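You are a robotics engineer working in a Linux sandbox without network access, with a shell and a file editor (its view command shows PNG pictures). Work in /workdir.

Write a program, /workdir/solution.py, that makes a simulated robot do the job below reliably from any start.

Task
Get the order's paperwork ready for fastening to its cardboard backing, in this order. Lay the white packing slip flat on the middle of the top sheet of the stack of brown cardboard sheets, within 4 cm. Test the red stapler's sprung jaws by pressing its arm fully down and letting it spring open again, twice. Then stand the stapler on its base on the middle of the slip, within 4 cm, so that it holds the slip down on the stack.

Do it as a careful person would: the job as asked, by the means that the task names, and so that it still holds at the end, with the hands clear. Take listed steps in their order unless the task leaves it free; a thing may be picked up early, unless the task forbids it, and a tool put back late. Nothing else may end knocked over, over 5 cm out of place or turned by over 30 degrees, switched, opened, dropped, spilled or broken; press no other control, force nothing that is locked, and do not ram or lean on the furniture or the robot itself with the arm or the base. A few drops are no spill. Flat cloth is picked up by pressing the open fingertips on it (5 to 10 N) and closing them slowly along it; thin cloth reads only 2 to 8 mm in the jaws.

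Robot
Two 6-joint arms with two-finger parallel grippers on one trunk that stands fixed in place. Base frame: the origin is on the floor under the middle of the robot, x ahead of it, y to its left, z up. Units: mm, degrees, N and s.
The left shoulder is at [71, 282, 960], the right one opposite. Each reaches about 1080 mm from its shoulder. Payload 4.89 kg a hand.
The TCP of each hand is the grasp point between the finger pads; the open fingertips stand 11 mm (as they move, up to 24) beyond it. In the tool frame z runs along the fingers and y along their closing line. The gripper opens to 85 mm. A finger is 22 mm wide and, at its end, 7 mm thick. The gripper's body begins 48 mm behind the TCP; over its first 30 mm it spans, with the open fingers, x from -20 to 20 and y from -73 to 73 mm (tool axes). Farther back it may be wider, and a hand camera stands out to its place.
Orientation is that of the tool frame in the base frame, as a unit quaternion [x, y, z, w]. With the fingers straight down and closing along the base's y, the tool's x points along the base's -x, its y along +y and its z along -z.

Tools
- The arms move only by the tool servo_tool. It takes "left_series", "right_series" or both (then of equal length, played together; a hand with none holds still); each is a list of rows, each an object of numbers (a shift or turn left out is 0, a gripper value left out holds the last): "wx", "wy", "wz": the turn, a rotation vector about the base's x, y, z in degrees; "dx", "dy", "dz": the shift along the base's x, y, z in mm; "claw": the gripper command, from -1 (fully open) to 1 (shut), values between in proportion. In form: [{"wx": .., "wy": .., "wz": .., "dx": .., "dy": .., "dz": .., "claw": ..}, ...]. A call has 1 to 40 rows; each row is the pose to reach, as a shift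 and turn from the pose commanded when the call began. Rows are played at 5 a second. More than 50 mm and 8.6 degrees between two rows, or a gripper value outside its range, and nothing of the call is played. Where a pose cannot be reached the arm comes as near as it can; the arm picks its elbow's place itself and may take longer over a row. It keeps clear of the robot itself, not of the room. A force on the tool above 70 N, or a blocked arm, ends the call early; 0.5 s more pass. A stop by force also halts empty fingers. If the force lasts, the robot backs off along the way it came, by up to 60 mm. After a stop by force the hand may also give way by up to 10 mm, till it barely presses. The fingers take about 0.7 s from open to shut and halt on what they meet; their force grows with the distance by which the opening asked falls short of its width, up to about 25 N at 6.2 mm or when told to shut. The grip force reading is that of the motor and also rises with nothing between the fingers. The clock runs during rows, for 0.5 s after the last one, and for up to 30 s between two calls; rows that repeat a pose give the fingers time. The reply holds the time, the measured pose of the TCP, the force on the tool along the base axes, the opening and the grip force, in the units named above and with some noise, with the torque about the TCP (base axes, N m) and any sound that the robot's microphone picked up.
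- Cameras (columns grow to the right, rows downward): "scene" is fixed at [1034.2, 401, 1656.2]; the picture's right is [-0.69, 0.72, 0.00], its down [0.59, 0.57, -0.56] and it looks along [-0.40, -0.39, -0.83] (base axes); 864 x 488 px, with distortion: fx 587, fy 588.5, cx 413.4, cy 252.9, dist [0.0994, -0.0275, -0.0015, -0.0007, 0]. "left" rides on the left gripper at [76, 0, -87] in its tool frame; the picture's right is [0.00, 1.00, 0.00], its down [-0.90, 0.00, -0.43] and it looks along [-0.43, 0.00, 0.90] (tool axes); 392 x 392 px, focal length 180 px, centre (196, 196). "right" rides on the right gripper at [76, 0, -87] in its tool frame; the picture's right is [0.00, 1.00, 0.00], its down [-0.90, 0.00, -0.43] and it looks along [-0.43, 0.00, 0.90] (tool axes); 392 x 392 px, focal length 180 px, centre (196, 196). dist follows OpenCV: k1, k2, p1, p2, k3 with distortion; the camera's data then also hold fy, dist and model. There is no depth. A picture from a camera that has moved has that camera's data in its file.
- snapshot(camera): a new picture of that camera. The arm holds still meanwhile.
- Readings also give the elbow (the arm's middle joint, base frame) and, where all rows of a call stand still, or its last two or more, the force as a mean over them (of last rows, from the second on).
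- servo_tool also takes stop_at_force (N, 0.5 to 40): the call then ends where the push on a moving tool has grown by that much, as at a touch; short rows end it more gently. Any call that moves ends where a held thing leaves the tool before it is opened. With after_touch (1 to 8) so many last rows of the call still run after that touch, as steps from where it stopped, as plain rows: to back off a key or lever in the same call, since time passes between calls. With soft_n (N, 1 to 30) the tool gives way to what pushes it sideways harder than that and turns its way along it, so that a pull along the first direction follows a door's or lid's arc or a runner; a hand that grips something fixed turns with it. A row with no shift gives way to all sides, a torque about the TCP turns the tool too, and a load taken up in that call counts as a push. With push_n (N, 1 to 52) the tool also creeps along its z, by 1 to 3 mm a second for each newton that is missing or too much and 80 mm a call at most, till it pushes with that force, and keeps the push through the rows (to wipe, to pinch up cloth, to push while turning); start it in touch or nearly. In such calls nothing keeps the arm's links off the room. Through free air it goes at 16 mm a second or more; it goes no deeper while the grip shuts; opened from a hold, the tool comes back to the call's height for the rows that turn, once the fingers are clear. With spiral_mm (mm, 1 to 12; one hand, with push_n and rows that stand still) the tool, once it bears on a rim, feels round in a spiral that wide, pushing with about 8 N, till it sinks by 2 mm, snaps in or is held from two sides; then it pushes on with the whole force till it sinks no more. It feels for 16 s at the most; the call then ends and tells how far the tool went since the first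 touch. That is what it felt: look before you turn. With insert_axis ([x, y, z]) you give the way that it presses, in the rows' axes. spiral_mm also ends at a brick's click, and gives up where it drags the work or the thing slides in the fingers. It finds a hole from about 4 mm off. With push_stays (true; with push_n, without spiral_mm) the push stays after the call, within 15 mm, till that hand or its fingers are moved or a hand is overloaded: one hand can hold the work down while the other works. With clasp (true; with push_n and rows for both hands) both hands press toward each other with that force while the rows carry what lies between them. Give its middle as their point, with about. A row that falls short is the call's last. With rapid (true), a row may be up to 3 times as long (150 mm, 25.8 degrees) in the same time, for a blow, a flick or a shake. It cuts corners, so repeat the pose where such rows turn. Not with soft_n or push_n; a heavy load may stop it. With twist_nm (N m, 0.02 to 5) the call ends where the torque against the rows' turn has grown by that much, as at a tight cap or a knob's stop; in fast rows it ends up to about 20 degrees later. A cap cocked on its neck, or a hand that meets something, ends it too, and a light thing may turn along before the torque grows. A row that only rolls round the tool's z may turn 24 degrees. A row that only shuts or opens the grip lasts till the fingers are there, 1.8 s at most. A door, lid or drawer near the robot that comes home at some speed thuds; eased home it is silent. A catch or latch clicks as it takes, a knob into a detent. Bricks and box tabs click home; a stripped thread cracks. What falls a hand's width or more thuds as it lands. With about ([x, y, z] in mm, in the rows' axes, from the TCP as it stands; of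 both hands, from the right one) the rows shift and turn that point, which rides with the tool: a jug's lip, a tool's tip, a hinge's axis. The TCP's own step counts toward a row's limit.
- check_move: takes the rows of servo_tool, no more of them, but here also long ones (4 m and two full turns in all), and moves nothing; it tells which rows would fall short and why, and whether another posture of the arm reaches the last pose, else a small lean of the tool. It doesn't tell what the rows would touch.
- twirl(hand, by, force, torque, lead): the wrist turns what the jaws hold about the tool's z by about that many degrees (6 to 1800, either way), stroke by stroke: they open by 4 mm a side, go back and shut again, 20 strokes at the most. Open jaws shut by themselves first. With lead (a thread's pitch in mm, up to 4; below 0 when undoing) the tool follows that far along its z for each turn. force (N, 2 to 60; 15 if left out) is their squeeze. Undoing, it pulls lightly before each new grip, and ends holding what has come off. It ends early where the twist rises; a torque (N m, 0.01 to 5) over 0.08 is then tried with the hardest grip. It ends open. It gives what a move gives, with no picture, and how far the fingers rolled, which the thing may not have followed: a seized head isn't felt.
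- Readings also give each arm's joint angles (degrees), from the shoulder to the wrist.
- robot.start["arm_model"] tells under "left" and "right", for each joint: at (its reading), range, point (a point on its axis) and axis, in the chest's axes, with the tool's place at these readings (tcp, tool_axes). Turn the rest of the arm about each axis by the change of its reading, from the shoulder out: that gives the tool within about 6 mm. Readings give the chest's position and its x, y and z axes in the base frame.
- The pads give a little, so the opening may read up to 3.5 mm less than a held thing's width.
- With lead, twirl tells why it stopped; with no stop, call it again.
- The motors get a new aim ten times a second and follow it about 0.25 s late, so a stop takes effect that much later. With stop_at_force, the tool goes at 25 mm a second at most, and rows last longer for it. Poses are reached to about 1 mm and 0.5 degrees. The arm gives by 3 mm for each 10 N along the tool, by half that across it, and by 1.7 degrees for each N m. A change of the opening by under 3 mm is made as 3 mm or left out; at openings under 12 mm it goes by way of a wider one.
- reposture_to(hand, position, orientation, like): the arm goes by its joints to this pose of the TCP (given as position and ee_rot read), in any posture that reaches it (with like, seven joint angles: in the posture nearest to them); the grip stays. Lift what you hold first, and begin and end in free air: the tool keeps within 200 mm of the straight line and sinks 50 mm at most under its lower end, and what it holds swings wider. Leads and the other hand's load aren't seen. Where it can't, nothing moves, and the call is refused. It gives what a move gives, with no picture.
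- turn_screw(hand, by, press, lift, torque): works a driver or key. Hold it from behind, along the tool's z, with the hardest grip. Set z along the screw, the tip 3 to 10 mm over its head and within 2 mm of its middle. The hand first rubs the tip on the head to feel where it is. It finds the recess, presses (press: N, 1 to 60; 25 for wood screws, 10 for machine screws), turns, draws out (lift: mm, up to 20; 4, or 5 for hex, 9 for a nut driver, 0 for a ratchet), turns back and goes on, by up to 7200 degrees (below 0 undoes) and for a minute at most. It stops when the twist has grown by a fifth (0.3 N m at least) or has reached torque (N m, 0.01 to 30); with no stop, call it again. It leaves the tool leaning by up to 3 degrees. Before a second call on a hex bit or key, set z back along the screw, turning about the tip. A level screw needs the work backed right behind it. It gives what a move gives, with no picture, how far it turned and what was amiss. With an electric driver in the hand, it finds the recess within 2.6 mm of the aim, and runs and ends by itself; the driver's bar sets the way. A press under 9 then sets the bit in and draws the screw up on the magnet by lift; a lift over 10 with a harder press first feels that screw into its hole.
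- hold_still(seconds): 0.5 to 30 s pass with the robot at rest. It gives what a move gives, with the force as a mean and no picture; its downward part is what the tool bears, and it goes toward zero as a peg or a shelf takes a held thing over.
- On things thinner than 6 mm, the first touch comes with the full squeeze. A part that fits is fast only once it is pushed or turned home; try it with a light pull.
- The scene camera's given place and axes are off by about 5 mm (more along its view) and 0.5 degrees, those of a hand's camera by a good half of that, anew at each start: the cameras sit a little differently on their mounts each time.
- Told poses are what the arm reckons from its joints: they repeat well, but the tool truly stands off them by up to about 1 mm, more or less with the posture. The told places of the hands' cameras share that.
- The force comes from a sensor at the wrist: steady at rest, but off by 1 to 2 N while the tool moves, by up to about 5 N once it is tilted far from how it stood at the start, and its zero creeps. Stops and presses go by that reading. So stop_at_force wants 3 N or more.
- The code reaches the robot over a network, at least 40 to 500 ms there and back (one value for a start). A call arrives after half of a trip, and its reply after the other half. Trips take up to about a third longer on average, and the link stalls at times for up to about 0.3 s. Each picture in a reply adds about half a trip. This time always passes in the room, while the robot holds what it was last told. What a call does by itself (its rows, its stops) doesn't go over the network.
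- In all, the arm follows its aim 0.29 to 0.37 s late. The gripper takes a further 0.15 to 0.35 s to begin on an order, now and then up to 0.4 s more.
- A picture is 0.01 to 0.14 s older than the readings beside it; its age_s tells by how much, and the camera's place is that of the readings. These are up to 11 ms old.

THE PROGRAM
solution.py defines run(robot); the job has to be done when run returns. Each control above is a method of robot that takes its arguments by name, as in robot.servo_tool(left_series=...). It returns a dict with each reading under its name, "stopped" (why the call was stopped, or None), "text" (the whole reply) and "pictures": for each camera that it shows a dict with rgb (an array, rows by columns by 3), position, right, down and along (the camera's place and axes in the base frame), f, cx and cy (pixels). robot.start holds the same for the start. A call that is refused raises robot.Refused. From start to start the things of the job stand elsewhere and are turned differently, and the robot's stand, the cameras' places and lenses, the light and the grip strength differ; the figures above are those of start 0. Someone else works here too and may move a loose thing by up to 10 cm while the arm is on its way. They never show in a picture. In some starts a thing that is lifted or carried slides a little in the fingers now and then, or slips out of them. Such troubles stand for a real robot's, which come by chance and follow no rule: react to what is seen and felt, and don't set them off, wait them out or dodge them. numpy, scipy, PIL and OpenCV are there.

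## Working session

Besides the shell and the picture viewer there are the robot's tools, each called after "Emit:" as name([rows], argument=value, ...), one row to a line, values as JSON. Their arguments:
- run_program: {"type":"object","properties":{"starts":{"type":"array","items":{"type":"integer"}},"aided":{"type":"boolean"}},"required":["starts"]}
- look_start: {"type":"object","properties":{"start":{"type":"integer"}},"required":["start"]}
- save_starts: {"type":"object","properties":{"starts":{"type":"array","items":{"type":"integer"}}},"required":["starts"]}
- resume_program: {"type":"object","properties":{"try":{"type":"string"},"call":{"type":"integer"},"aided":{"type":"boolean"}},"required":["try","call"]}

Start 0 reads:
time: 0.0
left_position: [571.1, 326.3, 1042.2]
left_ee_rot: [0.0, 1.0, 0.0, 0.0]
left_ft_force: [0.0, 0.0, 0.0]
left_moment: [0.0, 0.0, 0.0]
left_opening: 85.1
left_finger_force: 0.1
left_joint angles: [-4.6, 3.1, 0.0, 101.7, 104.8, 90.0, -4.6]
left_elbow: [83.0, 415.2, 1384.1]
right_position: [524.1, -199.2, 1049.6]
right_ee_rot: [0.0, 1.0, 0.0, 0.0]
right_ft_force: [0.0, 0.0, 0.0]
right_moment: [0.0, 0.0, 0.0]
right_opening: 85.1
right_finger_force: 0.0
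right_joint angles: [10.3, 2.1, 0.0, 101.7, 103.7, 90.0, 10.3]
right_elbow: [73.9, -410.1, 1385.0]
chest position: [-0.1, -0.0, 960.1]
chest axes: [[1.0, 0.0, 0.0], [0.0, 1.0, 0.0], [0.0, 0.0, 1.0]]
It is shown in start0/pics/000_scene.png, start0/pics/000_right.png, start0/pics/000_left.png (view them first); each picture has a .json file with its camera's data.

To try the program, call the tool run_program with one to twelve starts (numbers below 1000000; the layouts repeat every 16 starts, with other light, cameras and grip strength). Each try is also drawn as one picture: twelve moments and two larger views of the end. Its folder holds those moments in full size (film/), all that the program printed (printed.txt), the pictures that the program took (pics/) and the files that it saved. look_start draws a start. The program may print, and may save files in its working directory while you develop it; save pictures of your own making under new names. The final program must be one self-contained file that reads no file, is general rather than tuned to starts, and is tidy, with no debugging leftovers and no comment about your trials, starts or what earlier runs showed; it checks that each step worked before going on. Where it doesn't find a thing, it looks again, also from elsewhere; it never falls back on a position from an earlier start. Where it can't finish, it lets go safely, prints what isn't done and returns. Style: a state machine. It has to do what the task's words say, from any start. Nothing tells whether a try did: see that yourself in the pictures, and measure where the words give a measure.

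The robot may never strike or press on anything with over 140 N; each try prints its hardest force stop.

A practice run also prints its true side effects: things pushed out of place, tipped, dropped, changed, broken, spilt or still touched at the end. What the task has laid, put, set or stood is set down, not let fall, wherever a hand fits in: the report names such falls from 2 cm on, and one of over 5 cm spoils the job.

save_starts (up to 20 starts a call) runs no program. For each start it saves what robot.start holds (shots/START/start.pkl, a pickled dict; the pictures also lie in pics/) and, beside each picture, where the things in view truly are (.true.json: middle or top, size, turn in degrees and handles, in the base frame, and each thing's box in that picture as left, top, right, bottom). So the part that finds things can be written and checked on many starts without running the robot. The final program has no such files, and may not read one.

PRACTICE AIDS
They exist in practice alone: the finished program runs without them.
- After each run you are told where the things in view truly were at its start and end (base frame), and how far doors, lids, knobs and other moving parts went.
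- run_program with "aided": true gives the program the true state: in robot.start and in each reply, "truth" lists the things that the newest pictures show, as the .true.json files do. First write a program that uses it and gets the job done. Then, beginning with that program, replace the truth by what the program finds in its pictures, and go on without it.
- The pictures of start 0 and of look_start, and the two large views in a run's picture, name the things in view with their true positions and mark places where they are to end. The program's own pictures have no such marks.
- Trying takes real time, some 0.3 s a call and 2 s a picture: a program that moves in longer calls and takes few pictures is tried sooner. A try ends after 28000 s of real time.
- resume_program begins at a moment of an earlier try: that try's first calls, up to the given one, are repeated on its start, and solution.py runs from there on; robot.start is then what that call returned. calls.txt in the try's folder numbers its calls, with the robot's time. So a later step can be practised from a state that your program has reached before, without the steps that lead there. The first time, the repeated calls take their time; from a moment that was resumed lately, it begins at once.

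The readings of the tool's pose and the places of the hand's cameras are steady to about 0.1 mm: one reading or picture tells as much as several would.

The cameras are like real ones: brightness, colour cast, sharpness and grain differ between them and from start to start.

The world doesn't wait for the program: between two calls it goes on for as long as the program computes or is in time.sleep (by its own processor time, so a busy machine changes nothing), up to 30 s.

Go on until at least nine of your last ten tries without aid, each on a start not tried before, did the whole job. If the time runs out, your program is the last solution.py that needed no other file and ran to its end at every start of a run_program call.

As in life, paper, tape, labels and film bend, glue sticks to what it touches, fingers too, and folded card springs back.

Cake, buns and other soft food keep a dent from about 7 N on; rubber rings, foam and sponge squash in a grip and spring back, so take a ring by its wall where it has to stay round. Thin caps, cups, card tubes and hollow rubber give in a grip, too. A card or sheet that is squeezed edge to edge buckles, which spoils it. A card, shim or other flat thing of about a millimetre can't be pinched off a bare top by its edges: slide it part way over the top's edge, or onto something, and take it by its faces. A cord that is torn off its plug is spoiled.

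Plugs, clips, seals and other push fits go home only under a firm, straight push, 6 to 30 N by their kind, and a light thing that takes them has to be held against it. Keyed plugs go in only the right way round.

```bash
cd /workdir; ls -laR . | head -50; cat start0/pics/*.json; nproc; python3 -c "import cv2, numpy, scipy; print(cv2.__version__, numpy.__version__, scipy.__version__)"
```

```text
.:
total 16
drwxr-xr-x  4 agent agent 4096 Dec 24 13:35 .
drwxr-xr-x 22 root  root  4096 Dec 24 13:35 ..
drwxr-xr-x  2 agent agent 4096 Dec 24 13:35 pics
drwxr-xr-x  3 agent agent 4096 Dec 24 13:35 start0

./pics:
total 8
drwxr-xr-x 2 agent agent 4096 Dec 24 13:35 .
drwxr-xr-x 4 agent agent 4096 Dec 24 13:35 ..

./start0:
total 12
drwxr-xr-x 3 agent agent 4096 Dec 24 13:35 .
drwxr-xr-x 4 agent agent 4096 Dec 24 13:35 ..
drwxr-xr-x 2 agent agent 4096 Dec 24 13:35 pics

./start0/pics:
total 1040
drwxr-xr-x 2 agent agent   4096 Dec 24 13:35 .
drwxr-xr-x 3 agent agent   4096 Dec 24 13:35 ..
-rw-r--r-- 1 agent agent    194 Jan  1  1970 000_left.json
-rw-r--r-- 1 agent agent 224516 Jan  1  1970 000_left.png
-rw-r--r-- 1 agent agent    194 Jan  1  1970 000_right.json
-rw-r--r-- 1 agent agent 224669 Jan  1  1970 000_right.png
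-rw-r--r-- 1 agent agent    274 Jan  1  1970 000_scene.json
-rw-r--r-- 1 agent agent 592666 Jan  1  1970 000_scene.png
{"position": [494.6, 327.1, 1128.3], "right": [-0.0017, 1.0, -0.0003], "down": [0.9026, 0.0017, 0.4304], "along": [0.4304, 0.0004, -0.9026], "f": 180.1, "cx": 196.0, "cy": 196.0, "age_s": 0.084}{"position": [448.4, -199.5, 1136.1], "right": [-0.0008, 1.0, 0.0004], "down": [0.9025, 0.0006, 0.4306], "along": [0.4306, 0.0007, -0.9025], "f": 180.1, "cx": 196.0, "cy": 196.0, "age_s": 0.088}{"position": [1034.2, 401.0, 1656.2], "right": [-0.695, 0.719, 0.0], "down": [0.5948, 0.575, -0.5618], "along": [-0.4039, -0.3905, -0.8273], "f": 587.0, "cx": 413.4, "cy": 252.9, "fy": 588.5, "dist": [0.0994, -0.0275, -0.0015, -0.0007, 0], "model": "radial", "age_s": 0.095}2
4.12.0 2.3.5 1.16.1
```

View /workdir/start0/pics/000_scene.png

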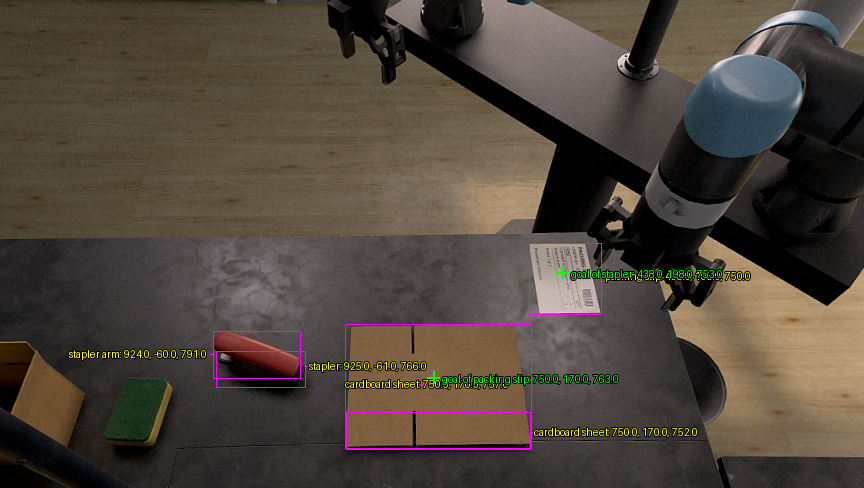

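View /workdir/start0/pics/000_right.png

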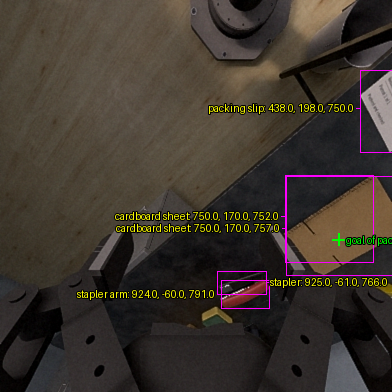

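View /workdir/start0/pics/000_left.png

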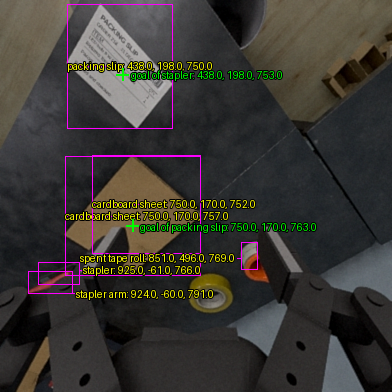

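Emit:
save_starts(starts=[0,1,2,3,4,5,6,7,8,9,10,11,12,13,14,15])

```text
shots/0: start.pkl, pics/000_scene.true.json, pics/000_right.true.json, pics/000_left.true.json
shots/1: start.pkl, pics/000_scene.true.json, pics/000_right.true.json, pics/000_left.true.json
shots/2: start.pkl, pics/000_scene.true.json, pics/000_right.true.json, pics/000_left.true.json
shots/3: start.pkl, pics/000_scene.true.json, pics/000_right.true.json, pics/000_left.true.json
shots/4: start.pkl, pics/000_scene.true.json, pics/000_right.true.json, pics/000_left.true.json
shots/5: start.pkl, pics/000_scene.true.json, pics/000_right.true.json, pics/000_left.true.json
shots/6: start.pkl, pics/000_scene.true.json, pics/000_right.true.json, pics/000_left.true.json
shots/7: start.pkl, pics/000_scene.true.json, pics/000_right.true.json, pics/000_left.true.json
shots/8: start.pkl, pics/000_scene.true.json, pics/000_right.true.json, pics/000_left.true.json
shots/9: start.pkl, pics/000_scene.true.json, pics/000_right.true.json, pics/000_left.true.json
shots/10: start.pkl, pics/000_scene.true.json, pics/000_right.true.json, pics/000_left.true.json
shots/11: start.pkl, pics/000_scene.true.json, pics/000_right.true.json, pics/000_left.true.json
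shots/12: start.pkl, pics/000_scene.true.json, pics/000_right.true.json, pics/000_left.true.json
shots/13: start.pkl, pics/000_scene.true.json, pics/000_right.true.json, pics/000_left.true.json
shots/14: start.pkl, pics/000_scene.true.json, pics/000_right.true.json, pics/000_left.true.json
shots/15: start.pkl, pics/000_scene.true.json, pics/000_right.true.json, pics/000_left.true.json
```

```bash
cd /workdir; ls -R shots/0; cat shots/0/pics/000_scene.true.json; echo; python3 -c "
import pickle
d=pickle.load(open('shots/0/start.pkl','rb'))
for k,v in d.items():
    if k=='pictures':
        for c,p in v.items(): print(c,{a:(b if a!='rgb' else b.shape) for a,b in p.items()})
    else: print(k,v)
"
```

```text
shots/0:
pics
start.pkl

shots/0/pics:
000_left.json
000_left.png
000_left.true.json
000_right.json
000_right.png
000_right.true.json
000_scene.json
000_scene.png
000_scene.true.json
{"time_s": 0.0, "things": [{"name": "packing slip", "centre": [438.0, 198.0, 750.0], "size": [148.0, 105.0, 0.0], "yaw": 45.0, "tilt": 0, "foot_top_z": [750.0, 750.0], "box": [529, 243, 601, 314]}, {"name": "cardboard sheet", "centre": [750.0, 170.0, 757.0], "size": [280.0, 200.0, 5.0], "yaw": -45.0, "tilt": 0, "foot_top_z": [755.0, 760.0], "box": [345, 324, 531, 448]}, {"name": "stapler arm", "centre": [924.0, -60.0, 791.0], "handles": [[942.0, -97.0, 806.0]], "moves": "turns", "axis": [0.9, 0.44, 0.0], "pivot": [899.0, -8.0, 774.0], "now": -0.0, "shut_open": [0.0, 9.0], "box": [213, 331, 300, 378]}, {"name": "stapler", "centre": [925.0, -61.0, 766.0], "size": [150.0, 38.0, 32.0], "yaw": 116.0, "tilt": 0, "foot_top_z": [750.0, 782.0], "box": [216, 351, 305, 387]}, {"name": "cardboard sheet", "centre": [750.0, 170.0, 752.0], "size": [280.0, 200.0, 5.0], "yaw": -45.0, "tilt": 0, "foot_top_z":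 [750.0, 755.0], "box": [346, 412, 530, 449]}, {"name": "spent tape roll", "centre": [851.0, 496.0, 769.0], "size": [86.0, 86.0, 38.0], "yaw": 22.0, "tilt": 0, "foot_top_z": [750.0, 788.0]}]}
stopped None
text time: 0.0
left_position: [571.1, 326.3, 1042.2]
left_ee_rot: [0.0, 1.0, 0.0, 0.0]
left_ft_force: [0.0, 0.0, 0.0]
left_moment: [0.0, 0.0, 0.0]
left_opening: 85.1
left_finger_force: 0.1
left_joint angles: [-4.6, 3.1, 0.0, 101.7, 104.8, 90.0, -4.6]
left_elbow: [83.0, 415.2, 1384.1]
right_position: [524.1, -199.2, 1049.6]
right_ee_rot: [0.0, 1.0, 0.0, 0.0]
right_ft_force: [0.0, 0.0, 0.0]
right_moment: [0.0, 0.0, 0.0]
right_opening: 85.1
right_finger_force: 0.0
right_joint angles: [10.3, 2.1, 0.0, 101.7, 103.7, 90.0, 10.3]
right_elbow: [73.9, -410.1, 1385.0]
chest position: [-0.1, -0.0, 960.1]
chest axes: [[1.0, 0.0, 0.0], [0.0, 1.0, 0.0], [0.0, 0.0, 1.0]]
time 0.0
left_position [571.1, 326.3, 1042.2]
left_ee_rot [0.0, 1.0, 0.0, 0.0]
left_ft_force [0.0, 0.0, 0.0]
left_moment [0.0, 0.0, 0.0]
left_opening 85.1
left_finger_force 0.1
left_joint angles [-4.6, 3.1, 0.0, 101.7, 104.8, 90.0, -4.6]
left_elbow [83.0, 415.2, 1384.1]
right_position [524.1, -199.2, 1049.6]
right_ee_rot [0.0, 1.0, 0.0, 0.0]
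right_ft_force [0.0, 0.0, 0.0]
right_moment [0.0, 0.0, 0.0]
right_opening 85.1
right_finger_force 0.0
right_joint angles [10.3, 2.1, 0.0, 101.7, 103.7, 90.0, 10.3]
right_elbow [73.9, -410.1, 1385.0]
chest position [-0.1, -0.0, 960.1]
chest axes [[1.0, 0.0, 0.0], [0.0, 1.0, 0.0], [0.0, 0.0, 1.0]]
scene {'position': array([1034.2,  401. , 1656.2]), 'right': array([-0.695,  0.719,  0.   ]), 'down': array([ 0.5948,  0.575 , -0.5618]), 'along': array([-0.4039, -0.3905, -0.8273]), 'f': 587.0, 'cx': 413.4, 'cy': 252.9, 'fy': 588.5, 'dist': array([ 0.0994, -0.0275, -0.0015, -0.0007,  0.    ]), 'model': 'radial', 'age_s': 0.095, 'rgb': (488, 864, 3)}
right {'position': array([ 448.4, -199.5, 1136.1]), 'right': array([-8.e-04,  1.e+00,  4.e-04]), 'down': array([9.025e-01, 6.000e-04, 4.306e-01]), 'along': array([ 4.306e-01,  7.000e-04, -9.025e-01]), 'f': 180.1, 'cx': 196.0, 'cy': 196.0, 'age_s': 0.088, 'rgb': (392, 392, 3)}
left {'position': array([ 494.6,  327.1, 1128.3]), 'right': array([-1.7e-03,  1.0e+00, -3.0e-04]), 'down': array([0.9026, 0.0017, 0.4304]), 'along': array([ 4.304e-01,  4.000e-04, -9.026e-01]), 'f': 180.1, 'cx': 196.0, 'cy': 196.0, 'age_s': 0.084, 'rgb': (392, 392, 3)}
arm_model {'left': {'at': [-4.59, 3.08, 0.0, 101.7, 104.78, 89.95, -4.57], 'range': [[-170.0, 170.0], [-95.0, 112.0], [0.0, 0.0], [2.0, 164.0], [-66.0, 273.0], [-170.0, 170.0], [-175.0, 175.0]], 'point': [[60.0, 420.0, 0.0], [71.0, 282.4, 0.0], [71.0, 282.4, 0.0], [83.3, 414.8, 424.4], [461.1, 445.2, 324.4], [471.3, 318.6, 324.4], [571.0, 326.5, 224.4]], 'axis': [[0.0, 0.0, -1.0], [-0.08, 0.9968, 0.0], [0.0, 0.0, 0.0], [-0.08, 0.9968, 0.0], [0.08, -0.9968, 0.0], [0.9968, 0.08, 0.0001], [-0.0001, 0.0008, 1.0]], 'slides': [False, False, False, False, False, False, False], 'tcp': [571.0, 326.4, 82.4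], 'tool_axes': [[-1.0, -0.0003, -0.0001], [-0.0003, 1.0, -0.0008], [0.0001, -0.0008, -1.0]]}, 'right': {'at': [10.32, 2.05, 0.0, 101.67, 103.73, 90.0, 10.33], 'range': [[-170.0, 170.0], [-95.0, 112.0], [0.0, 0.0], [2.0, 164.0], [-66.0, 273.0], [-170.0, 170.0], [-175.0, 175.0]], 'point': [[60.0, -420.0, 0.0], [35.3, -284.2, 0.0], [35.3, -284.2, 0.0], [73.7, -410.4, 424.7], [448.4, -342.2, 331.7], [425.6, -217.2, 331.7], [524.0, -199.3, 231.7]], 'axis': [[0.0, 0.0, 1.0], [-0.1791, 0.9838, 0.0], [0.0, 0.0, 0.0], [-0.1791, 0.9838, 0.0], [0.1791, -0.9838, 0.0], [-0.9838, -0.1791, 0.0], [0.0, 0.0001, -1.0]], 'slides': [False, False, False, False, False, False, False], 'tcp': [524.0, -199.3, 89.7], 'tool_axes': [[-1.0, 0.0002, 0.0], [0.0002, 1.0, 0.0001], [0.0, 0.0001, -1.0]]}}
```

```bash
cd /workdir; python3 -c "
import pickle,json,cv2,numpy as np
ims=[]
for s in range(16):
    d=pickle.load(open(f'shots/{s}/start.pkl','rb'))
    im=d['pictures']['scene']['rgb'][:,:,::-1].copy()
    print(s,im.shape,d['pictures']['scene']['position'],d['left_position'],d['right_position'],d['chest position'])
    T={}
    for c in ['scene','left','right']:
        t=json.load(open(f'shots/{s}/pics/000_{c}.true.json'))
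        for o in (t if isinstance(t,list) else t['things']):
            print('   ',c,{k:v for k,v in o.items() if k!='box'}) if c=='scene' else None
    im=cv2.resize(im,(864,488))
    cv2.putText(im,str(s),(10,30),0,1,(0,255,255),2)
    ims.append(im)
for k in range(4):
    cv2.imwrite(f'pics/m{k}.png',np.vstack([np.hstack(ims[4*k:4*k+2]),np.hstack(ims[4*k+2:4*k+4])]))
"
```

```text
0 (488, 864, 3) [1034.2  401.  1656.2] [571.1, 326.3, 1042.2] [524.1, -199.2, 1049.6] [-0.1, -0.0, 960.1]
    scene {'name': 'packing slip', 'centre': [438.0, 198.0, 750.0], 'size': [148.0, 105.0, 0.0], 'yaw': 45.0, 'tilt': 0, 'foot_top_z': [750.0, 750.0]}
    scene {'name': 'cardboard sheet', 'centre': [750.0, 170.0, 757.0], 'size': [280.0, 200.0, 5.0], 'yaw': -45.0, 'tilt': 0, 'foot_top_z': [755.0, 760.0]}
    scene {'name': 'stapler arm', 'centre': [924.0, -60.0, 791.0], 'handles': [[942.0, -97.0, 806.0]], 'moves': 'turns', 'axis': [0.9, 0.44, 0.0], 'pivot': [899.0, -8.0, 774.0], 'now': -0.0, 'shut_open': [0.0, 9.0]}
    scene {'name': 'stapler', 'centre': [925.0, -61.0, 766.0], 'size': [150.0, 38.0, 32.0], 'yaw': 116.0, 'tilt': 0, 'foot_top_z': [750.0, 782.0]}
    scene {'name': 'cardboard sheet', 'centre': [750.0, 170.0, 752.0], 'size': [280.0, 200.0, 5.0], 'yaw': -45.0, 'tilt': 0, 'foot_top_z': [750.0, 755.0]}
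    scene {'name': 'spent tape roll', 'centre': [851.0, 496.0, 769.0], 'size': [86.0, 86.0, 38.0], 'yaw': 22.0, 'tilt': 0, 'foot_top_z': [750.0, 788.0]}
1 (488, 864, 3) [ 964.3 -484.4 1611.1] [554.0, 224.0, 1037.3] [550.9, -235.7, 1013.9] [-0.0, -0.0, 959.9]
    scene {'name': 'packing slip', 'centre': [438.0, 57.0, 750.0], 'size': [148.0, 105.0, 0.0], 'yaw': 45.0, 'tilt': 0, 'foot_top_z': [750.0, 750.0]}
    scene {'name': 'cardboard sheet', 'centre': [750.0, 28.0, 757.0], 'size': [280.0, 200.0, 5.0], 'yaw': -45.0, 'tilt': 0, 'foot_top_z': [755.0, 760.0]}
    scene {'name': 'stapler arm', 'centre': [933.0, -131.0, 791.0], 'handles': [[915.0, -94.0, 806.0]], 'moves': 'turns', 'axis': [-0.89, -0.45, 0.0], 'pivot': [959.0, -182.0, 774.0], 'now': -0.0, 'shut_open': [0.0, 9.0]}
    scene {'name': 'stapler', 'centre': [933.0, -129.0, 766.0], 'size': [150.0, 38.0, 32.0], 'yaw': -63.0, 'tilt': 0, 'foot_top_z': [750.0, 782.0]}
    scene {'name': 'cardboard sheet', 'centre': [750.0, 28.0, 752.0], 'size': [280.0, 200.0, 5.0], 'yaw': -45.0, 'tilt': 0, 'foot_top_z': [750.0, 755.0]}
    scene {'name': 'spent tape roll', 'centre': [851.0, 354.0, 769.0], 'size': [86.0, 86.0, 38.0], 'yaw': 22.0, 'tilt': 0, 'foot_top_z': [750.0, 788.0]}
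    scene {'name': 'tape dispenser guard', 'centre': [845.0, 410.0, 776.0], 'handles': [[799.0, 372.0, 776.0]], 'moves': 'turns', 'axis': [0.0, 0.0, -1.0], 'pivot': [900.0, 435.0, 775.0], 'now': 0.0, 'shut_open': [10.0, 80.0]}
    scene {'name': 'tape dispenser', 'centre': [882.0, 387.0, 775.0], 'size': [88.0, 178.0, 50.0], 'yaw': -45.0, 'tilt': 0, 'foot_top_z': [750.0, 800.0]}
2 (488, 864, 3) [1287.5 -251.8 1522.9] [713.4, 303.2, 1002.4] [651.1, -314.8, 1059.7] [-0.1, -0.0, 960.0]
    scene {'name': 'packing slip', 'centre': [474.0, 92.0, 750.0], 'size': [148.0, 105.0, 0.0], 'yaw': 45.0, 'tilt': 0, 'foot_top_z': [750.0, 750.0]}
    scene {'name': 'cardboard sheet', 'centre': [785.0, 64.0, 757.0], 'size': [280.0, 200.0, 5.0], 'yaw': -45.0, 'tilt': 0, 'foot_top_z': [755.0, 760.0]}
    scene {'name': 'stapler arm', 'centre': [953.0, -123.0, 791.0], 'handles': [[987.0, -146.0, 806.0]], 'moves': 'turns', 'axis': [0.57, 0.82, 0.0], 'pivot': [905.0, -90.0, 774.0], 'now': -0.0, 'shut_open': [0.0, 9.0]}
    scene {'name': 'stapler', 'centre': [954.0, -123.0, 766.0], 'size': [150.0, 38.0, 32.0], 'yaw': 146.0, 'tilt': 0, 'foot_top_z': [750.0, 782.0]}
    scene {'name': 'spent tape roll', 'centre': [886.0, 390.0, 769.0], 'size': [86.0, 86.0, 38.0], 'yaw': 23.0, 'tilt': 0, 'foot_top_z': [750.0, 788.0]}
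    scene {'name': 'tape dispenser guard', 'centre': [880.0, 446.0, 776.0], 'handles': [[834.0, 408.0, 776.0]], 'moves': 'turns', 'axis': [0.0, 0.0, -1.0], 'pivot': [936.0, 470.0, 775.0], 'now': 0.0, 'shut_open': [10.0, 80.0]}
    scene {'name': 'tape dispenser', 'centre': [917.0, 423.0, 775.0], 'size': [88.0, 178.0, 50.0], 'yaw': -45.0, 'tilt': 0, 'foot_top_z': [750.0, 800.0]}
    scene {'name': 'cardboard sheet', 'centre': [785.0, 64.0, 752.0], 'size': [280.0, 200.0, 5.0], 'yaw': -45.0, 'tilt': 0, 'foot_top_z': [750.0, 755.0]}
    scene {'name': 'new tape roll', 'centre': [1024.0, 268.0, 767.0], 'size': [124.0, 124.0, 35.0], 'yaw': -37.0, 'tilt': 0, 'foot_top_z': [750.0, 785.0]}
3 (488, 864, 3) [1166.2 -426.9 1546.6] [634.9, 146.9, 997.6] [614.2, -366.1, 1078.0] [0.0, -0.1, 959.8]
    scene {'name': 'packing slip', 'centre': [438.0, 57.0, 750.0], 'size': [148.0, 105.0, 0.0], 'yaw': 45.0, 'tilt': 0, 'foot_top_z': [750.0, 750.0]}
    scene {'name': 'cardboard sheet', 'centre': [750.0, 29.0, 757.0], 'size': [280.0, 200.0, 5.0], 'yaw': -45.0, 'tilt': 0, 'foot_top_z': [755.0, 760.0]}
    scene {'name': 'stapler arm', 'centre': [942.0, -188.0, 791.0], 'handles': [[937.0, -147.0, 806.0]], 'moves': 'turns', 'axis': [-0.99, -0.12, 0.0], 'pivot': [949.0, -245.0, 774.0], 'now': -0.0, 'shut_open': [0.0, 9.0]}
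    scene {'name': 'stapler', 'centre': [942.0, -186.0, 766.0], 'size': [150.0, 38.0, 32.0], 'yaw': -83.0, 'tilt': 0, 'foot_top_z': [750.0, 782.0]}
    scene {'name': 'cardboard sheet', 'centre': [750.0, 29.0, 752.0], 'size': [280.0, 200.0, 5.0], 'yaw': -45.0, 'tilt': 0, 'foot_top_z': [750.0, 755.0]}
    scene {'name': 'spent tape roll', 'centre': [851.0, 354.0, 769.0], 'size': [86.0, 86.0, 38.0], 'yaw': 23.0, 'tilt': 0, 'foot_top_z': [750.0, 788.0]}
    scene {'name': 'tape dispenser guard', 'centre': [845.0, 411.0, 776.0], 'handles': [[799.0, 372.0, 776.0]], 'moves': 'turns', 'axis': [0.0, 0.0, -1.0], 'pivot': [900.0, 435.0, 775.0], 'now': 0.0, 'shut_open': [10.0, 80.0]}
    scene {'name': 'tape dispenser', 'centre': [882.0, 387.0, 775.0], 'size': [88.0, 178.0, 50.0], 'yaw': -45.0, 'tilt': 0, 'foot_top_z': [750.0, 800.0]}
    scene {'name': 'new tape roll', 'centre': [989.0, 232.0, 767.0], 'size': [124.0, 124.0, 35.0], 'yaw': -37.0, 'tilt': 0, 'foot_top_z': [750.0, 785.0]}
    scene {'name': 'tape dispenser roller', 'centre': [916.0, 413.0, 775.0], 'moves': 'turns', 'axis': [0.0, 0.0, 1.0], 'pivot': [916.0, 413.0, 775.0], 'now': -0.0, 'shut_open': [0.0, 360.0]}
4 (488, 864, 3) [1253.8 -385.1 1421.2] [618.3, 251.3, 1081.2] [574.2, -247.3, 1025.5] [0.0, 0.2, 960.0]
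    scene {'name': 'packing slip', 'centre': [438.0, 127.0, 750.0], 'size': [148.0, 105.0, 0.0], 'yaw': 45.0, 'tilt': 0, 'foot_top_z': [750.0, 750.0]}
    scene {'name': 'cardboard sheet', 'centre': [750.0, 99.0, 757.0], 'size': [280.0, 200.0, 5.0], 'yaw': -45.0, 'tilt': 0, 'foot_top_z': [755.0, 760.0]}
    scene {'name': 'stapler arm', 'centre': [932.0, -118.0, 791.0], 'handles': [[940.0, -77.0, 806.0]], 'moves': 'turns', 'axis': [-0.98, 0.18, 0.0], 'pivot': [922.0, -175.0, 774.0], 'now': -0.0, 'shut_open': [0.0, 9.0]}
    scene {'name': 'stapler', 'centre': [933.0, -117.0, 766.0], 'size': [150.0, 38.0, 32.0], 'yaw': -100.0, 'tilt': 0, 'foot_top_z': [750.0, 782.0]}
    scene {'name': 'cardboard sheet', 'centre': [750.0, 99.0, 752.0], 'size': [280.0, 200.0, 5.0], 'yaw': -45.0, 'tilt': 0, 'foot_top_z': [750.0, 755.0]}
    scene {'name': 'spent tape roll', 'centre': [851.0, 425.0, 769.0], 'size': [86.0, 86.0, 38.0], 'yaw': 22.0, 'tilt': 0, 'foot_top_z': [750.0, 788.0]}
    scene {'name': 'tape dispenser guard', 'centre': [845.0, 481.0, 776.0], 'handles': [[799.0, 443.0, 776.0]], 'moves': 'turns', 'axis': [0.0, 0.0, -1.0], 'pivot': [900.0, 505.0, 775.0], 'now': 0.0, 'shut_open': [10.0, 80.0]}
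5 (488, 864, 3) [1148.4 -255.3 1671.9] [697.5, 343.3, 1006.1] [516.3, -218.5, 1015.1] [0.1, -0.1, 960.0]
    scene {'name': 'packing slip', 'centre': [509.0, 198.0, 750.0], 'size': [148.0, 105.0, 0.0], 'yaw': 45.0, 'tilt': 0, 'foot_top_z': [750.0, 750.0]}
    scene {'name': 'cardboard sheet', 'centre': [820.0, 170.0, 757.0], 'size': [280.0, 200.0, 5.0], 'yaw': -45.0, 'tilt': 0, 'foot_top_z': [755.0, 760.0]}
    scene {'name': 'stapler arm', 'centre': [1032.0, -60.0, 791.0], 'handles': [[990.0, -63.0, 806.0]], 'moves': 'turns', 'axis': [0.07, -1.0, 0.0], 'pivot': [1089.0, -56.0, 774.0], 'now': -0.0, 'shut_open': [0.0, 9.0]}
    scene {'name': 'stapler', 'centre': [1030.0, -60.0, 766.0], 'size': [150.0, 38.0, 32.0], 'yaw': 4.0, 'tilt': 0, 'foot_top_z': [750.0, 782.0]}
    scene {'name': 'cardboard sheet', 'centre': [820.0, 170.0, 752.0], 'size': [280.0, 200.0, 5.0], 'yaw': -45.0, 'tilt': 0, 'foot_top_z': [750.0, 755.0]}
    scene {'name': 'spent tape roll', 'centre': [922.0, 496.0, 769.0], 'size': [86.0, 86.0, 38.0], 'yaw': 22.0, 'tilt': 0, 'foot_top_z': [750.0, 788.0]}
    scene {'name': 'tape dispenser guard', 'centre': [916.0, 552.0, 776.0], 'handles': [[870.0, 513.0, 776.0]], 'moves': 'turns', 'axis': [0.0, 0.0, -1.0], 'pivot': [971.0, 576.0, 775.0], 'now': 0.0, 'shut_open': [10.0, 80.0]}
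    scene {'name': 'tape dispenser', 'centre': [952.0, 528.0, 775.0], 'size': [88.0, 178.0, 50.0], 'yaw': -45.0, 'tilt': 0, 'foot_top_z': [750.0, 800.0]}
    scene {'name': 'tape dispenser roller', 'centre': [986.0, 554.0, 775.0], 'moves': 'turns', 'axis': [0.0, 0.0, 1.0], 'pivot': [986.0, 554.0, 775.0], 'now': -0.0, 'shut_open': [0.0, 360.0]}
    scene {'name': 'new tape roll', 'centre': [1060.0, 373.0, 767.0], 'size': [124.0, 124.0, 35.0], 'yaw': -37.0, 'tilt': 0, 'foot_top_z': [750.0, 785.0]}
6 (488, 864, 3) [1013.6 -431.4 1634.9] [533.3, 173.0, 1051.3] [666.5, -304.0, 1073.9] [-0.1, 0.1, 960.1]
    scene {'name': 'packing slip', 'centre': [438.0, 57.0, 750.0], 'size': [148.0, 105.0, 0.0], 'yaw': 45.0, 'tilt': 0, 'foot_top_z': [750.0, 750.0]}
    scene {'name': 'cardboard sheet', 'centre': [750.0, 28.0, 757.0], 'size': [280.0, 200.0, 5.0], 'yaw': -45.0, 'tilt': 0, 'foot_top_z': [755.0, 760.0]}
    scene {'name': 'stapler arm', 'centre': [935.0, -159.0, 791.0], 'handles': [[943.0, -200.0, 806.0]], 'moves': 'turns', 'axis': [0.98, 0.18, 0.0], 'pivot': [925.0, -102.0, 774.0], 'now': -0.0, 'shut_open': [0.0, 9.0]}
    scene {'name': 'stapler', 'centre': [936.0, -161.0, 766.0], 'size': [150.0, 38.0, 32.0], 'yaw': 100.0, 'tilt': 0, 'foot_top_z': [750.0, 782.0]}
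    scene {'name': 'cardboard sheet', 'centre': [750.0, 28.0, 752.0], 'size': [280.0, 200.0, 5.0], 'yaw': -45.0, 'tilt': 0, 'foot_top_z': [750.0, 755.0]}
7 (488, 864, 3) [1201.8 -498.1 1351.4] [572.6, 216.7, 1080.9] [519.9, -209.0, 996.7] [0.1, -0.1, 960.0]
    scene {'name': 'packing slip', 'centre': [474.0, 163.0, 750.0], 'size': [148.0, 105.0, 0.0], 'yaw': 45.0, 'tilt': 0, 'foot_top_z': [750.0, 750.0]}
    scene {'name': 'cardboard sheet', 'centre': [785.0, 134.0, 757.0], 'size': [280.0, 200.0, 5.0], 'yaw': -45.0, 'tilt': 0, 'foot_top_z': [755.0, 760.0]}
    scene {'name': 'stapler arm', 'centre': [953.0, -68.0, 791.0], 'handles': [[925.0, -38.0, 806.0]], 'moves': 'turns', 'axis': [-0.73, -0.68, 0.0], 'pivot': [993.0, -110.0, 774.0], 'now': -0.0, 'shut_open': [0.0, 9.0]}
    scene {'name': 'stapler', 'centre': [952.0, -67.0, 766.0], 'size': [150.0, 38.0, 32.0], 'yaw': -47.0, 'tilt': 0, 'foot_top_z': [750.0, 782.0]}
    scene {'name': 'cardboard sheet', 'centre': [785.0, 134.0, 752.0], 'size': [280.0, 200.0, 5.0], 'yaw': -45.0, 'tilt': 0, 'foot_top_z': [750.0, 755.0]}
8 (488, 864, 3) [1301.9 -191.  1496.5] [570.6, 215.9, 1025.1] [540.6, -147.8, 1007.4] [-0.2, 0.1, 959.9]
    scene {'name': 'packing slip', 'centre': [474.0, 163.0, 750.0], 'size': [148.0, 105.0, 0.0], 'yaw': 45.0, 'tilt': 0, 'foot_top_z': [750.0, 750.0]}
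    scene {'name': 'cardboard sheet', 'centre': [785.0, 134.0, 757.0], 'size': [280.0, 200.0, 5.0], 'yaw': -45.0, 'tilt': 0, 'foot_top_z': [755.0, 760.0]}
    scene {'name': 'stapler arm', 'centre': [943.0, -93.0, 791.0], 'handles': [[902.0, -98.0, 806.0]], 'moves': 'turns', 'axis': [0.13, -0.99, 0.0], 'pivot': [1000.0, -86.0, 774.0], 'now': -0.0, 'shut_open': [0.0, 9.0]}
    scene {'name': 'stapler', 'centre': [942.0, -93.0, 766.0], 'size': [150.0, 38.0, 32.0], 'yaw': 7.0, 'tilt': 0, 'foot_top_z': [750.0, 782.0]}
    scene {'name': 'cardboard sheet', 'centre': [785.0, 134.0, 752.0], 'size': [280.0, 200.0, 5.0], 'yaw': -45.0, 'tilt': 0, 'foot_top_z': [750.0, 755.0]}
9 (488, 864, 3) [ 973.1 -523.7 1538.5] [621.4, 271.3, 1000.9] [576.0, -285.0, 1035.2] [-0.0, -0.0, 960.0]
    scene {'name': 'packing slip', 'centre': [403.0, 92.0, 750.0], 'size': [148.0, 105.0, 0.0], 'yaw': 45.0, 'tilt': 0, 'foot_top_z': [750.0, 750.0]}
    scene {'name': 'cardboard sheet', 'centre': [714.0, 64.0, 757.0], 'size': [280.0, 200.0, 5.0], 'yaw': -45.0, 'tilt': 0, 'foot_top_z': [755.0, 760.0]}
    scene {'name': 'stapler arm', 'centre': [886.0, -142.0, 791.0], 'handles': [[927.0, -135.0, 806.0]], 'moves': 'turns', 'axis': [-0.18, 0.98, 0.0], 'pivot': [829.0, -153.0, 774.0], 'now': -0.0, 'shut_open': [0.0, 9.0]}
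    scene {'name': 'stapler', 'centre': [887.0, -142.0, 766.0], 'size': [150.0, 38.0, 32.0], 'yaw': -170.0, 'tilt': 0, 'foot_top_z': [750.0, 782.0]}
    scene {'name': 'spent tape roll', 'centre': [815.0, 389.0, 769.0], 'size': [86.0, 86.0, 38.0], 'yaw': 22.0, 'tilt': 0, 'foot_top_z': [750.0, 788.0]}
    scene {'name': 'cardboard sheet', 'centre': [714.0, 64.0, 752.0], 'size': [280.0, 200.0, 5.0], 'yaw': -45.0, 'tilt': 0, 'foot_top_z': [750.0, 755.0]}
    scene {'name': 'tape dispenser guard', 'centre': [810.0, 446.0, 776.0], 'handles': [[764.0, 407.0, 776.0]], 'moves': 'turns', 'axis': [0.0, 0.0, -1.0], 'pivot': [865.0, 470.0, 775.0], 'now': 0.0, 'shut_open': [10.0, 80.0]}
    scene {'name': 'tape dispenser', 'centre': [846.0, 422.0, 775.0], 'size': [88.0, 178.0, 50.0], 'yaw': -45.0, 'tilt': 0, 'foot_top_z': [750.0, 800.0]}
    scene {'name': 'tape dispenser roller', 'centre': [880.0, 448.0, 775.0], 'moves': 'turns', 'axis': [0.0, 0.0, 1.0], 'pivot': [880.0, 448.0, 775.0], 'now': -0.0, 'shut_open': [0.0, 360.0]}
    scene {'name': 'new tape roll', 'centre': [954.0, 267.0, 767.0], 'size': [124.0, 124.0, 35.0], 'yaw': -37.0, 'tilt': 0, 'foot_top_z': [750.0, 785.0]}
10 (488, 864, 3) [1213.3 -242.4 1370.6] [575.8, 341.5, 1079.4] [614.2, -169.8, 1045.3] [-0.2, 0.1, 959.9]
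    scene {'name': 'packing slip', 'centre': [403.0, 163.0, 750.0], 'size': [148.0, 105.0, 0.0], 'yaw': 45.0, 'tilt': 0, 'foot_top_z': [750.0, 750.0]}
    scene {'name': 'cardboard sheet', 'centre': [714.0, 134.0, 757.0], 'size': [280.0, 200.0, 5.0], 'yaw': -45.0, 'tilt': 0, 'foot_top_z': [755.0, 760.0]}
    scene {'name': 'stapler arm', 'centre': [853.0, -6.0, 791.0], 'handles': [[888.0, 15.0, 806.0]], 'moves': 'turns', 'axis': [-0.52, 0.86, 0.0], 'pivot': [804.0, -36.0, 774.0], 'now': -0.0, 'shut_open': [0.0, 9.0]}
    scene {'name': 'stapler', 'centre': [854.0, -6.0, 766.0], 'size': [150.0, 38.0, 32.0], 'yaw': -149.0, 'tilt': 0, 'foot_top_z': [750.0, 782.0]}
    scene {'name': 'spent tape roll', 'centre': [815.0, 460.0, 769.0], 'size': [86.0, 86.0, 38.0], 'yaw': 22.0, 'tilt': 0, 'foot_top_z': [750.0, 788.0]}
    scene {'name': 'cardboard sheet', 'centre': [714.0, 134.0, 752.0], 'size': [280.0, 200.0, 5.0], 'yaw': -45.0, 'tilt': 0, 'foot_top_z': [750.0, 755.0]}
    scene {'name': 'tape dispenser guard', 'centre': [810.0, 516.0, 776.0], 'handles': [[764.0, 478.0, 776.0]], 'moves': 'turns', 'axis': [0.0, 0.0, -1.0], 'pivot': [865.0, 541.0, 775.0], 'now': 0.0, 'shut_open': [10.0, 80.0]}
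    scene {'name': 'tape dispenser', 'centre': [846.0, 493.0, 775.0], 'size': [88.0, 178.0, 50.0], 'yaw': -45.0, 'tilt': 0, 'foot_top_z': [750.0, 800.0]}
11 (488, 864, 3) [1288.4   20.5 1532.8] [541.3, 145.8, 1073.1] [555.4, -248.2, 1026.4] [-0.0, -0.0, 959.9]
    scene {'name': 'packing slip', 'centre': [438.0, 57.0, 750.0], 'size': [148.0, 105.0, 0.0], 'yaw': 45.0, 'tilt': 0, 'foot_top_z': [750.0, 750.0]}
    scene {'name': 'cardboard sheet', 'centre': [750.0, 28.0, 757.0], 'size': [280.0, 200.0, 5.0], 'yaw': -45.0, 'tilt': 0, 'foot_top_z': [755.0, 760.0]}
    scene {'name': 'stapler arm', 'centre': [917.0, -173.0, 791.0], 'handles': [[927.0, -214.0, 806.0]], 'moves': 'turns', 'axis': [0.97, 0.24, 0.0], 'pivot': [903.0, -117.0, 774.0], 'now': -0.0, 'shut_open': [0.0, 9.0]}
    scene {'name': 'stapler', 'centre': [917.0, -175.0, 766.0], 'size': [150.0, 38.0, 32.0], 'yaw': 104.0, 'tilt': 0, 'foot_top_z': [750.0, 782.0]}
    scene {'name': 'cardboard sheet', 'centre': [750.0, 28.0, 752.0], 'size': [280.0, 200.0, 5.0], 'yaw': -45.0, 'tilt': 0, 'foot_top_z': [750.0, 755.0]}
12 (488, 864, 3) [1302.7 -261.9 1933.9] [550.9, 307.7, 1066.9] [679.4, -342.7, 1017.0] [-0.0, -0.1, 960.0]
    scene {'name': 'packing slip', 'centre': [438.0, 127.0, 750.0], 'size': [148.0, 105.0, 0.0], 'yaw': 45.0, 'tilt': 0, 'foot_top_z': [750.0, 750.0]}
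    scene {'name': 'cardboard sheet', 'centre': [749.0, 99.0, 757.0], 'size': [280.0, 200.0, 5.0], 'yaw': -45.0, 'tilt': 0, 'foot_top_z': [755.0, 760.0]}
    scene {'name': 'stapler arm', 'centre': [943.0, -66.0, 791.0], 'handles': [[983.0, -78.0, 806.0]], 'moves': 'turns', 'axis': [0.27, 0.96, 0.0], 'pivot': [887.0, -51.0, 774.0], 'now': -0.0, 'shut_open': [0.0, 9.0]}
    scene {'name': 'stapler', 'centre': [944.0, -67.0, 766.0], 'size': [150.0, 38.0, 32.0], 'yaw': 164.0, 'tilt': 0, 'foot_top_z': [750.0, 782.0]}
    scene {'name': 'cardboard sheet', 'centre': [749.0, 99.0, 752.0], 'size': [280.0, 200.0, 5.0], 'yaw': -45.0, 'tilt': 0, 'foot_top_z': [750.0, 755.0]}
    scene {'name': 'spent tape roll', 'centre': [851.0, 425.0, 769.0], 'size': [86.0, 86.0, 38.0], 'yaw': 23.0, 'tilt': 0, 'foot_top_z': [750.0, 788.0]}
    scene {'name': 'tape dispenser guard', 'centre': [845.0, 481.0, 776.0], 'handles': [[799.0, 443.0, 776.0]], 'moves': 'turns', 'axis': [0.0, 0.0, -1.0], 'pivot': [900.0, 506.0, 775.0], 'now': 0.0, 'shut_open': [10.0, 80.0]}
13 (488, 864, 3) [1099.  -394.1 1654.2] [542.7, 142.3, 1055.5] [603.8, -305.9, 1022.4] [-0.0, 0.1, 960.1]
    scene {'name': 'packing slip', 'centre': [438.0, 57.0, 750.0], 'size': [148.0, 105.0, 0.0], 'yaw': 45.0, 'tilt': 0, 'foot_top_z': [750.0, 750.0]}
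    scene {'name': 'cardboard sheet', 'centre': [750.0, 29.0, 757.0], 'size': [280.0, 200.0, 5.0], 'yaw': -45.0, 'tilt': 0, 'foot_top_z': [755.0, 760.0]}
    scene {'name': 'stapler arm', 'centre': [1002.0, -179.0, 791.0], 'handles': [[1022.0, -143.0, 806.0]], 'moves': 'turns', 'axis': [-0.88, 0.48, 0.0], 'pivot': [974.0, -230.0, 774.0], 'now': -0.0, 'shut_open': [0.0, 9.0]}
    scene {'name': 'stapler', 'centre': [1003.0, -178.0, 766.0], 'size': [150.0, 38.0, 32.0], 'yaw': -119.0, 'tilt': 0, 'foot_top_z': [750.0, 782.0]}
    scene {'name': 'cardboard sheet', 'centre': [750.0, 29.0, 752.0], 'size': [280.0, 200.0, 5.0], 'yaw': -45.0, 'tilt': 0, 'foot_top_z': [750.0, 755.0]}
14 (488, 864, 3) [ 933.  -484.8 1623.8] [681.1, 239.7, 1012.6] [619.4, -281.6, 1010.2] [0.1, 0.0, 959.9]
    scene {'name': 'packing slip', 'centre': [368.0, 127.0, 750.0], 'size': [148.0, 105.0, 0.0], 'yaw': 45.0, 'tilt': 0, 'foot_top_z': [750.0, 750.0]}
    scene {'name': 'cardboard sheet', 'centre': [679.0, 99.0, 757.0], 'size': [280.0, 200.0, 5.0], 'yaw': -45.0, 'tilt': 0, 'foot_top_z': [755.0, 760.0]}
    scene {'name': 'stapler arm', 'centre': [931.0, -156.0, 791.0], 'handles': [[965.0, -133.0, 806.0]], 'moves': 'turns', 'axis': [-0.55, 0.83, 0.0], 'pivot': [883.0, -188.0, 774.0], 'now': -0.0, 'shut_open': [0.0, 9.0]}
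    scene {'name': 'stapler', 'centre': [932.0, -156.0, 766.0], 'size': [150.0, 38.0, 32.0], 'yaw': -147.0, 'tilt': 0, 'foot_top_z': [750.0, 782.0]}
    scene {'name': 'cardboard sheet', 'centre': [679.0, 99.0, 752.0], 'size': [280.0, 200.0, 5.0], 'yaw': -45.0, 'tilt': 0, 'foot_top_z': [750.0, 755.0]}
    scene {'name': 'spent tape roll', 'centre': [780.0, 425.0, 769.0], 'size': [86.0, 86.0, 38.0], 'yaw': 22.0, 'tilt': 0, 'foot_top_z': [750.0, 788.0]}
    scene {'name': 'new tape roll', 'centre': [919.0, 303.0, 767.0], 'size': [124.0, 124.0, 35.0], 'yaw': -37.0, 'tilt': 0, 'foot_top_z': [750.0, 785.0]}
    scene {'name': 'tape dispenser', 'centre': [811.0, 458.0, 775.0], 'size': [88.0, 178.0, 50.0], 'yaw': -45.0, 'tilt': 0, 'foot_top_z': [750.0, 800.0]}
    scene {'name': 'tape dispenser guard', 'centre': [774.0, 481.0, 776.0], 'handles': [[728.0, 443.0, 776.0]], 'moves': 'turns', 'axis': [0.0, 0.0, -1.0], 'pivot': [830.0, 505.0, 775.0], 'now': 0.0, 'shut_open': [10.0, 80.0]}
    scene {'name': 'tape dispenser roller', 'centre': [845.0, 483.0, 775.0], 'moves': 'turns', 'axis': [0.0, 0.0, 1.0], 'pivot': [845.0, 483.0, 775.0], 'now': -0.0, 'shut_open': [0.0, 360.0]}
15 (488, 864, 3) [1093.3  -33.9 1661.6] [582.6, 196.5, 1061.8] [734.5, -330.0, 990.3] [0.1, -0.0, 960.0]
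    scene {'name': 'packing slip', 'centre': [368.0, 127.0, 750.0], 'size': [148.0, 105.0, 0.0], 'yaw': 45.0, 'tilt': 0, 'foot_top_z': [750.0, 750.0]}
    scene {'name': 'cardboard sheet', 'centre': [679.0, 99.0, 757.0], 'size': [280.0, 200.0, 5.0], 'yaw': -45.0, 'tilt': 0, 'foot_top_z': [755.0, 760.0]}
    scene {'name': 'stapler arm', 'centre': [882.0, -108.0, 791.0], 'handles': [[884.0, -150.0, 806.0]], 'moves': 'turns', 'axis': [1.0, 0.06, 0.0], 'pivot': [878.0, -51.0, 774.0], 'now': -0.0, 'shut_open': [0.0, 9.0]}
    scene {'name': 'stapler', 'centre': [882.0, -110.0, 766.0], 'size': [150.0, 38.0, 32.0], 'yaw': 93.0, 'tilt': 0, 'foot_top_z': [750.0, 782.0]}
    scene {'name': 'cardboard sheet', 'centre': [679.0, 99.0, 752.0], 'size': [280.0, 200.0, 5.0], 'yaw': -45.0, 'tilt': 0, 'foot_top_z': [750.0, 755.0]}
    scene {'name': 'order carton back flap', 'centre': [1104.0, -248.0, 892.0], 'handles': [[1101.0, -245.0, 911.0]], 'moves': 'turns', 'axis': [-0.71, -0.71, 0.0], 'pivot': [1109.0, -253.0, 868.0], 'now': 104.0, 'shut_open': [0.0, 125.0]}
    scene {'name': 'sponge', 'centre': [1029.0, -194.0, 766.0], 'corners': [[1044.0, -143.0, 753.0], [975.0, -200.0, 753.0], [1014.0, -246.0, 753.0], [1082.0, -189.0, 767.0]], 'top_z': 782.0}
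    scene {'name': 'spent tape roll', 'centre': [780.0, 425.0, 769.0], 'size': [86.0, 86.0, 38.0], 'yaw': 22.0, 'tilt': 0, 'foot_top_z': [750.0, 788.0]}
    scene {'name': 'tape dispenser guard', 'centre': [774.0, 481.0, 776.0], 'handles': [[728.0, 443.0, 776.0]], 'moves': 'turns', 'axis': [0.0, 0.0, -1.0], 'pivot': [830.0, 505.0, 775.0], 'now': 0.0, 'shut_open': [10.0, 80.0]}
    scene {'name': 'tape dispenser', 'centre': [811.0, 458.0, 775.0], 'size': [88.0, 178.0, 50.0], 'yaw': -45.0, 'tilt': 0, 'foot_top_z': [750.0, 800.0]}
```

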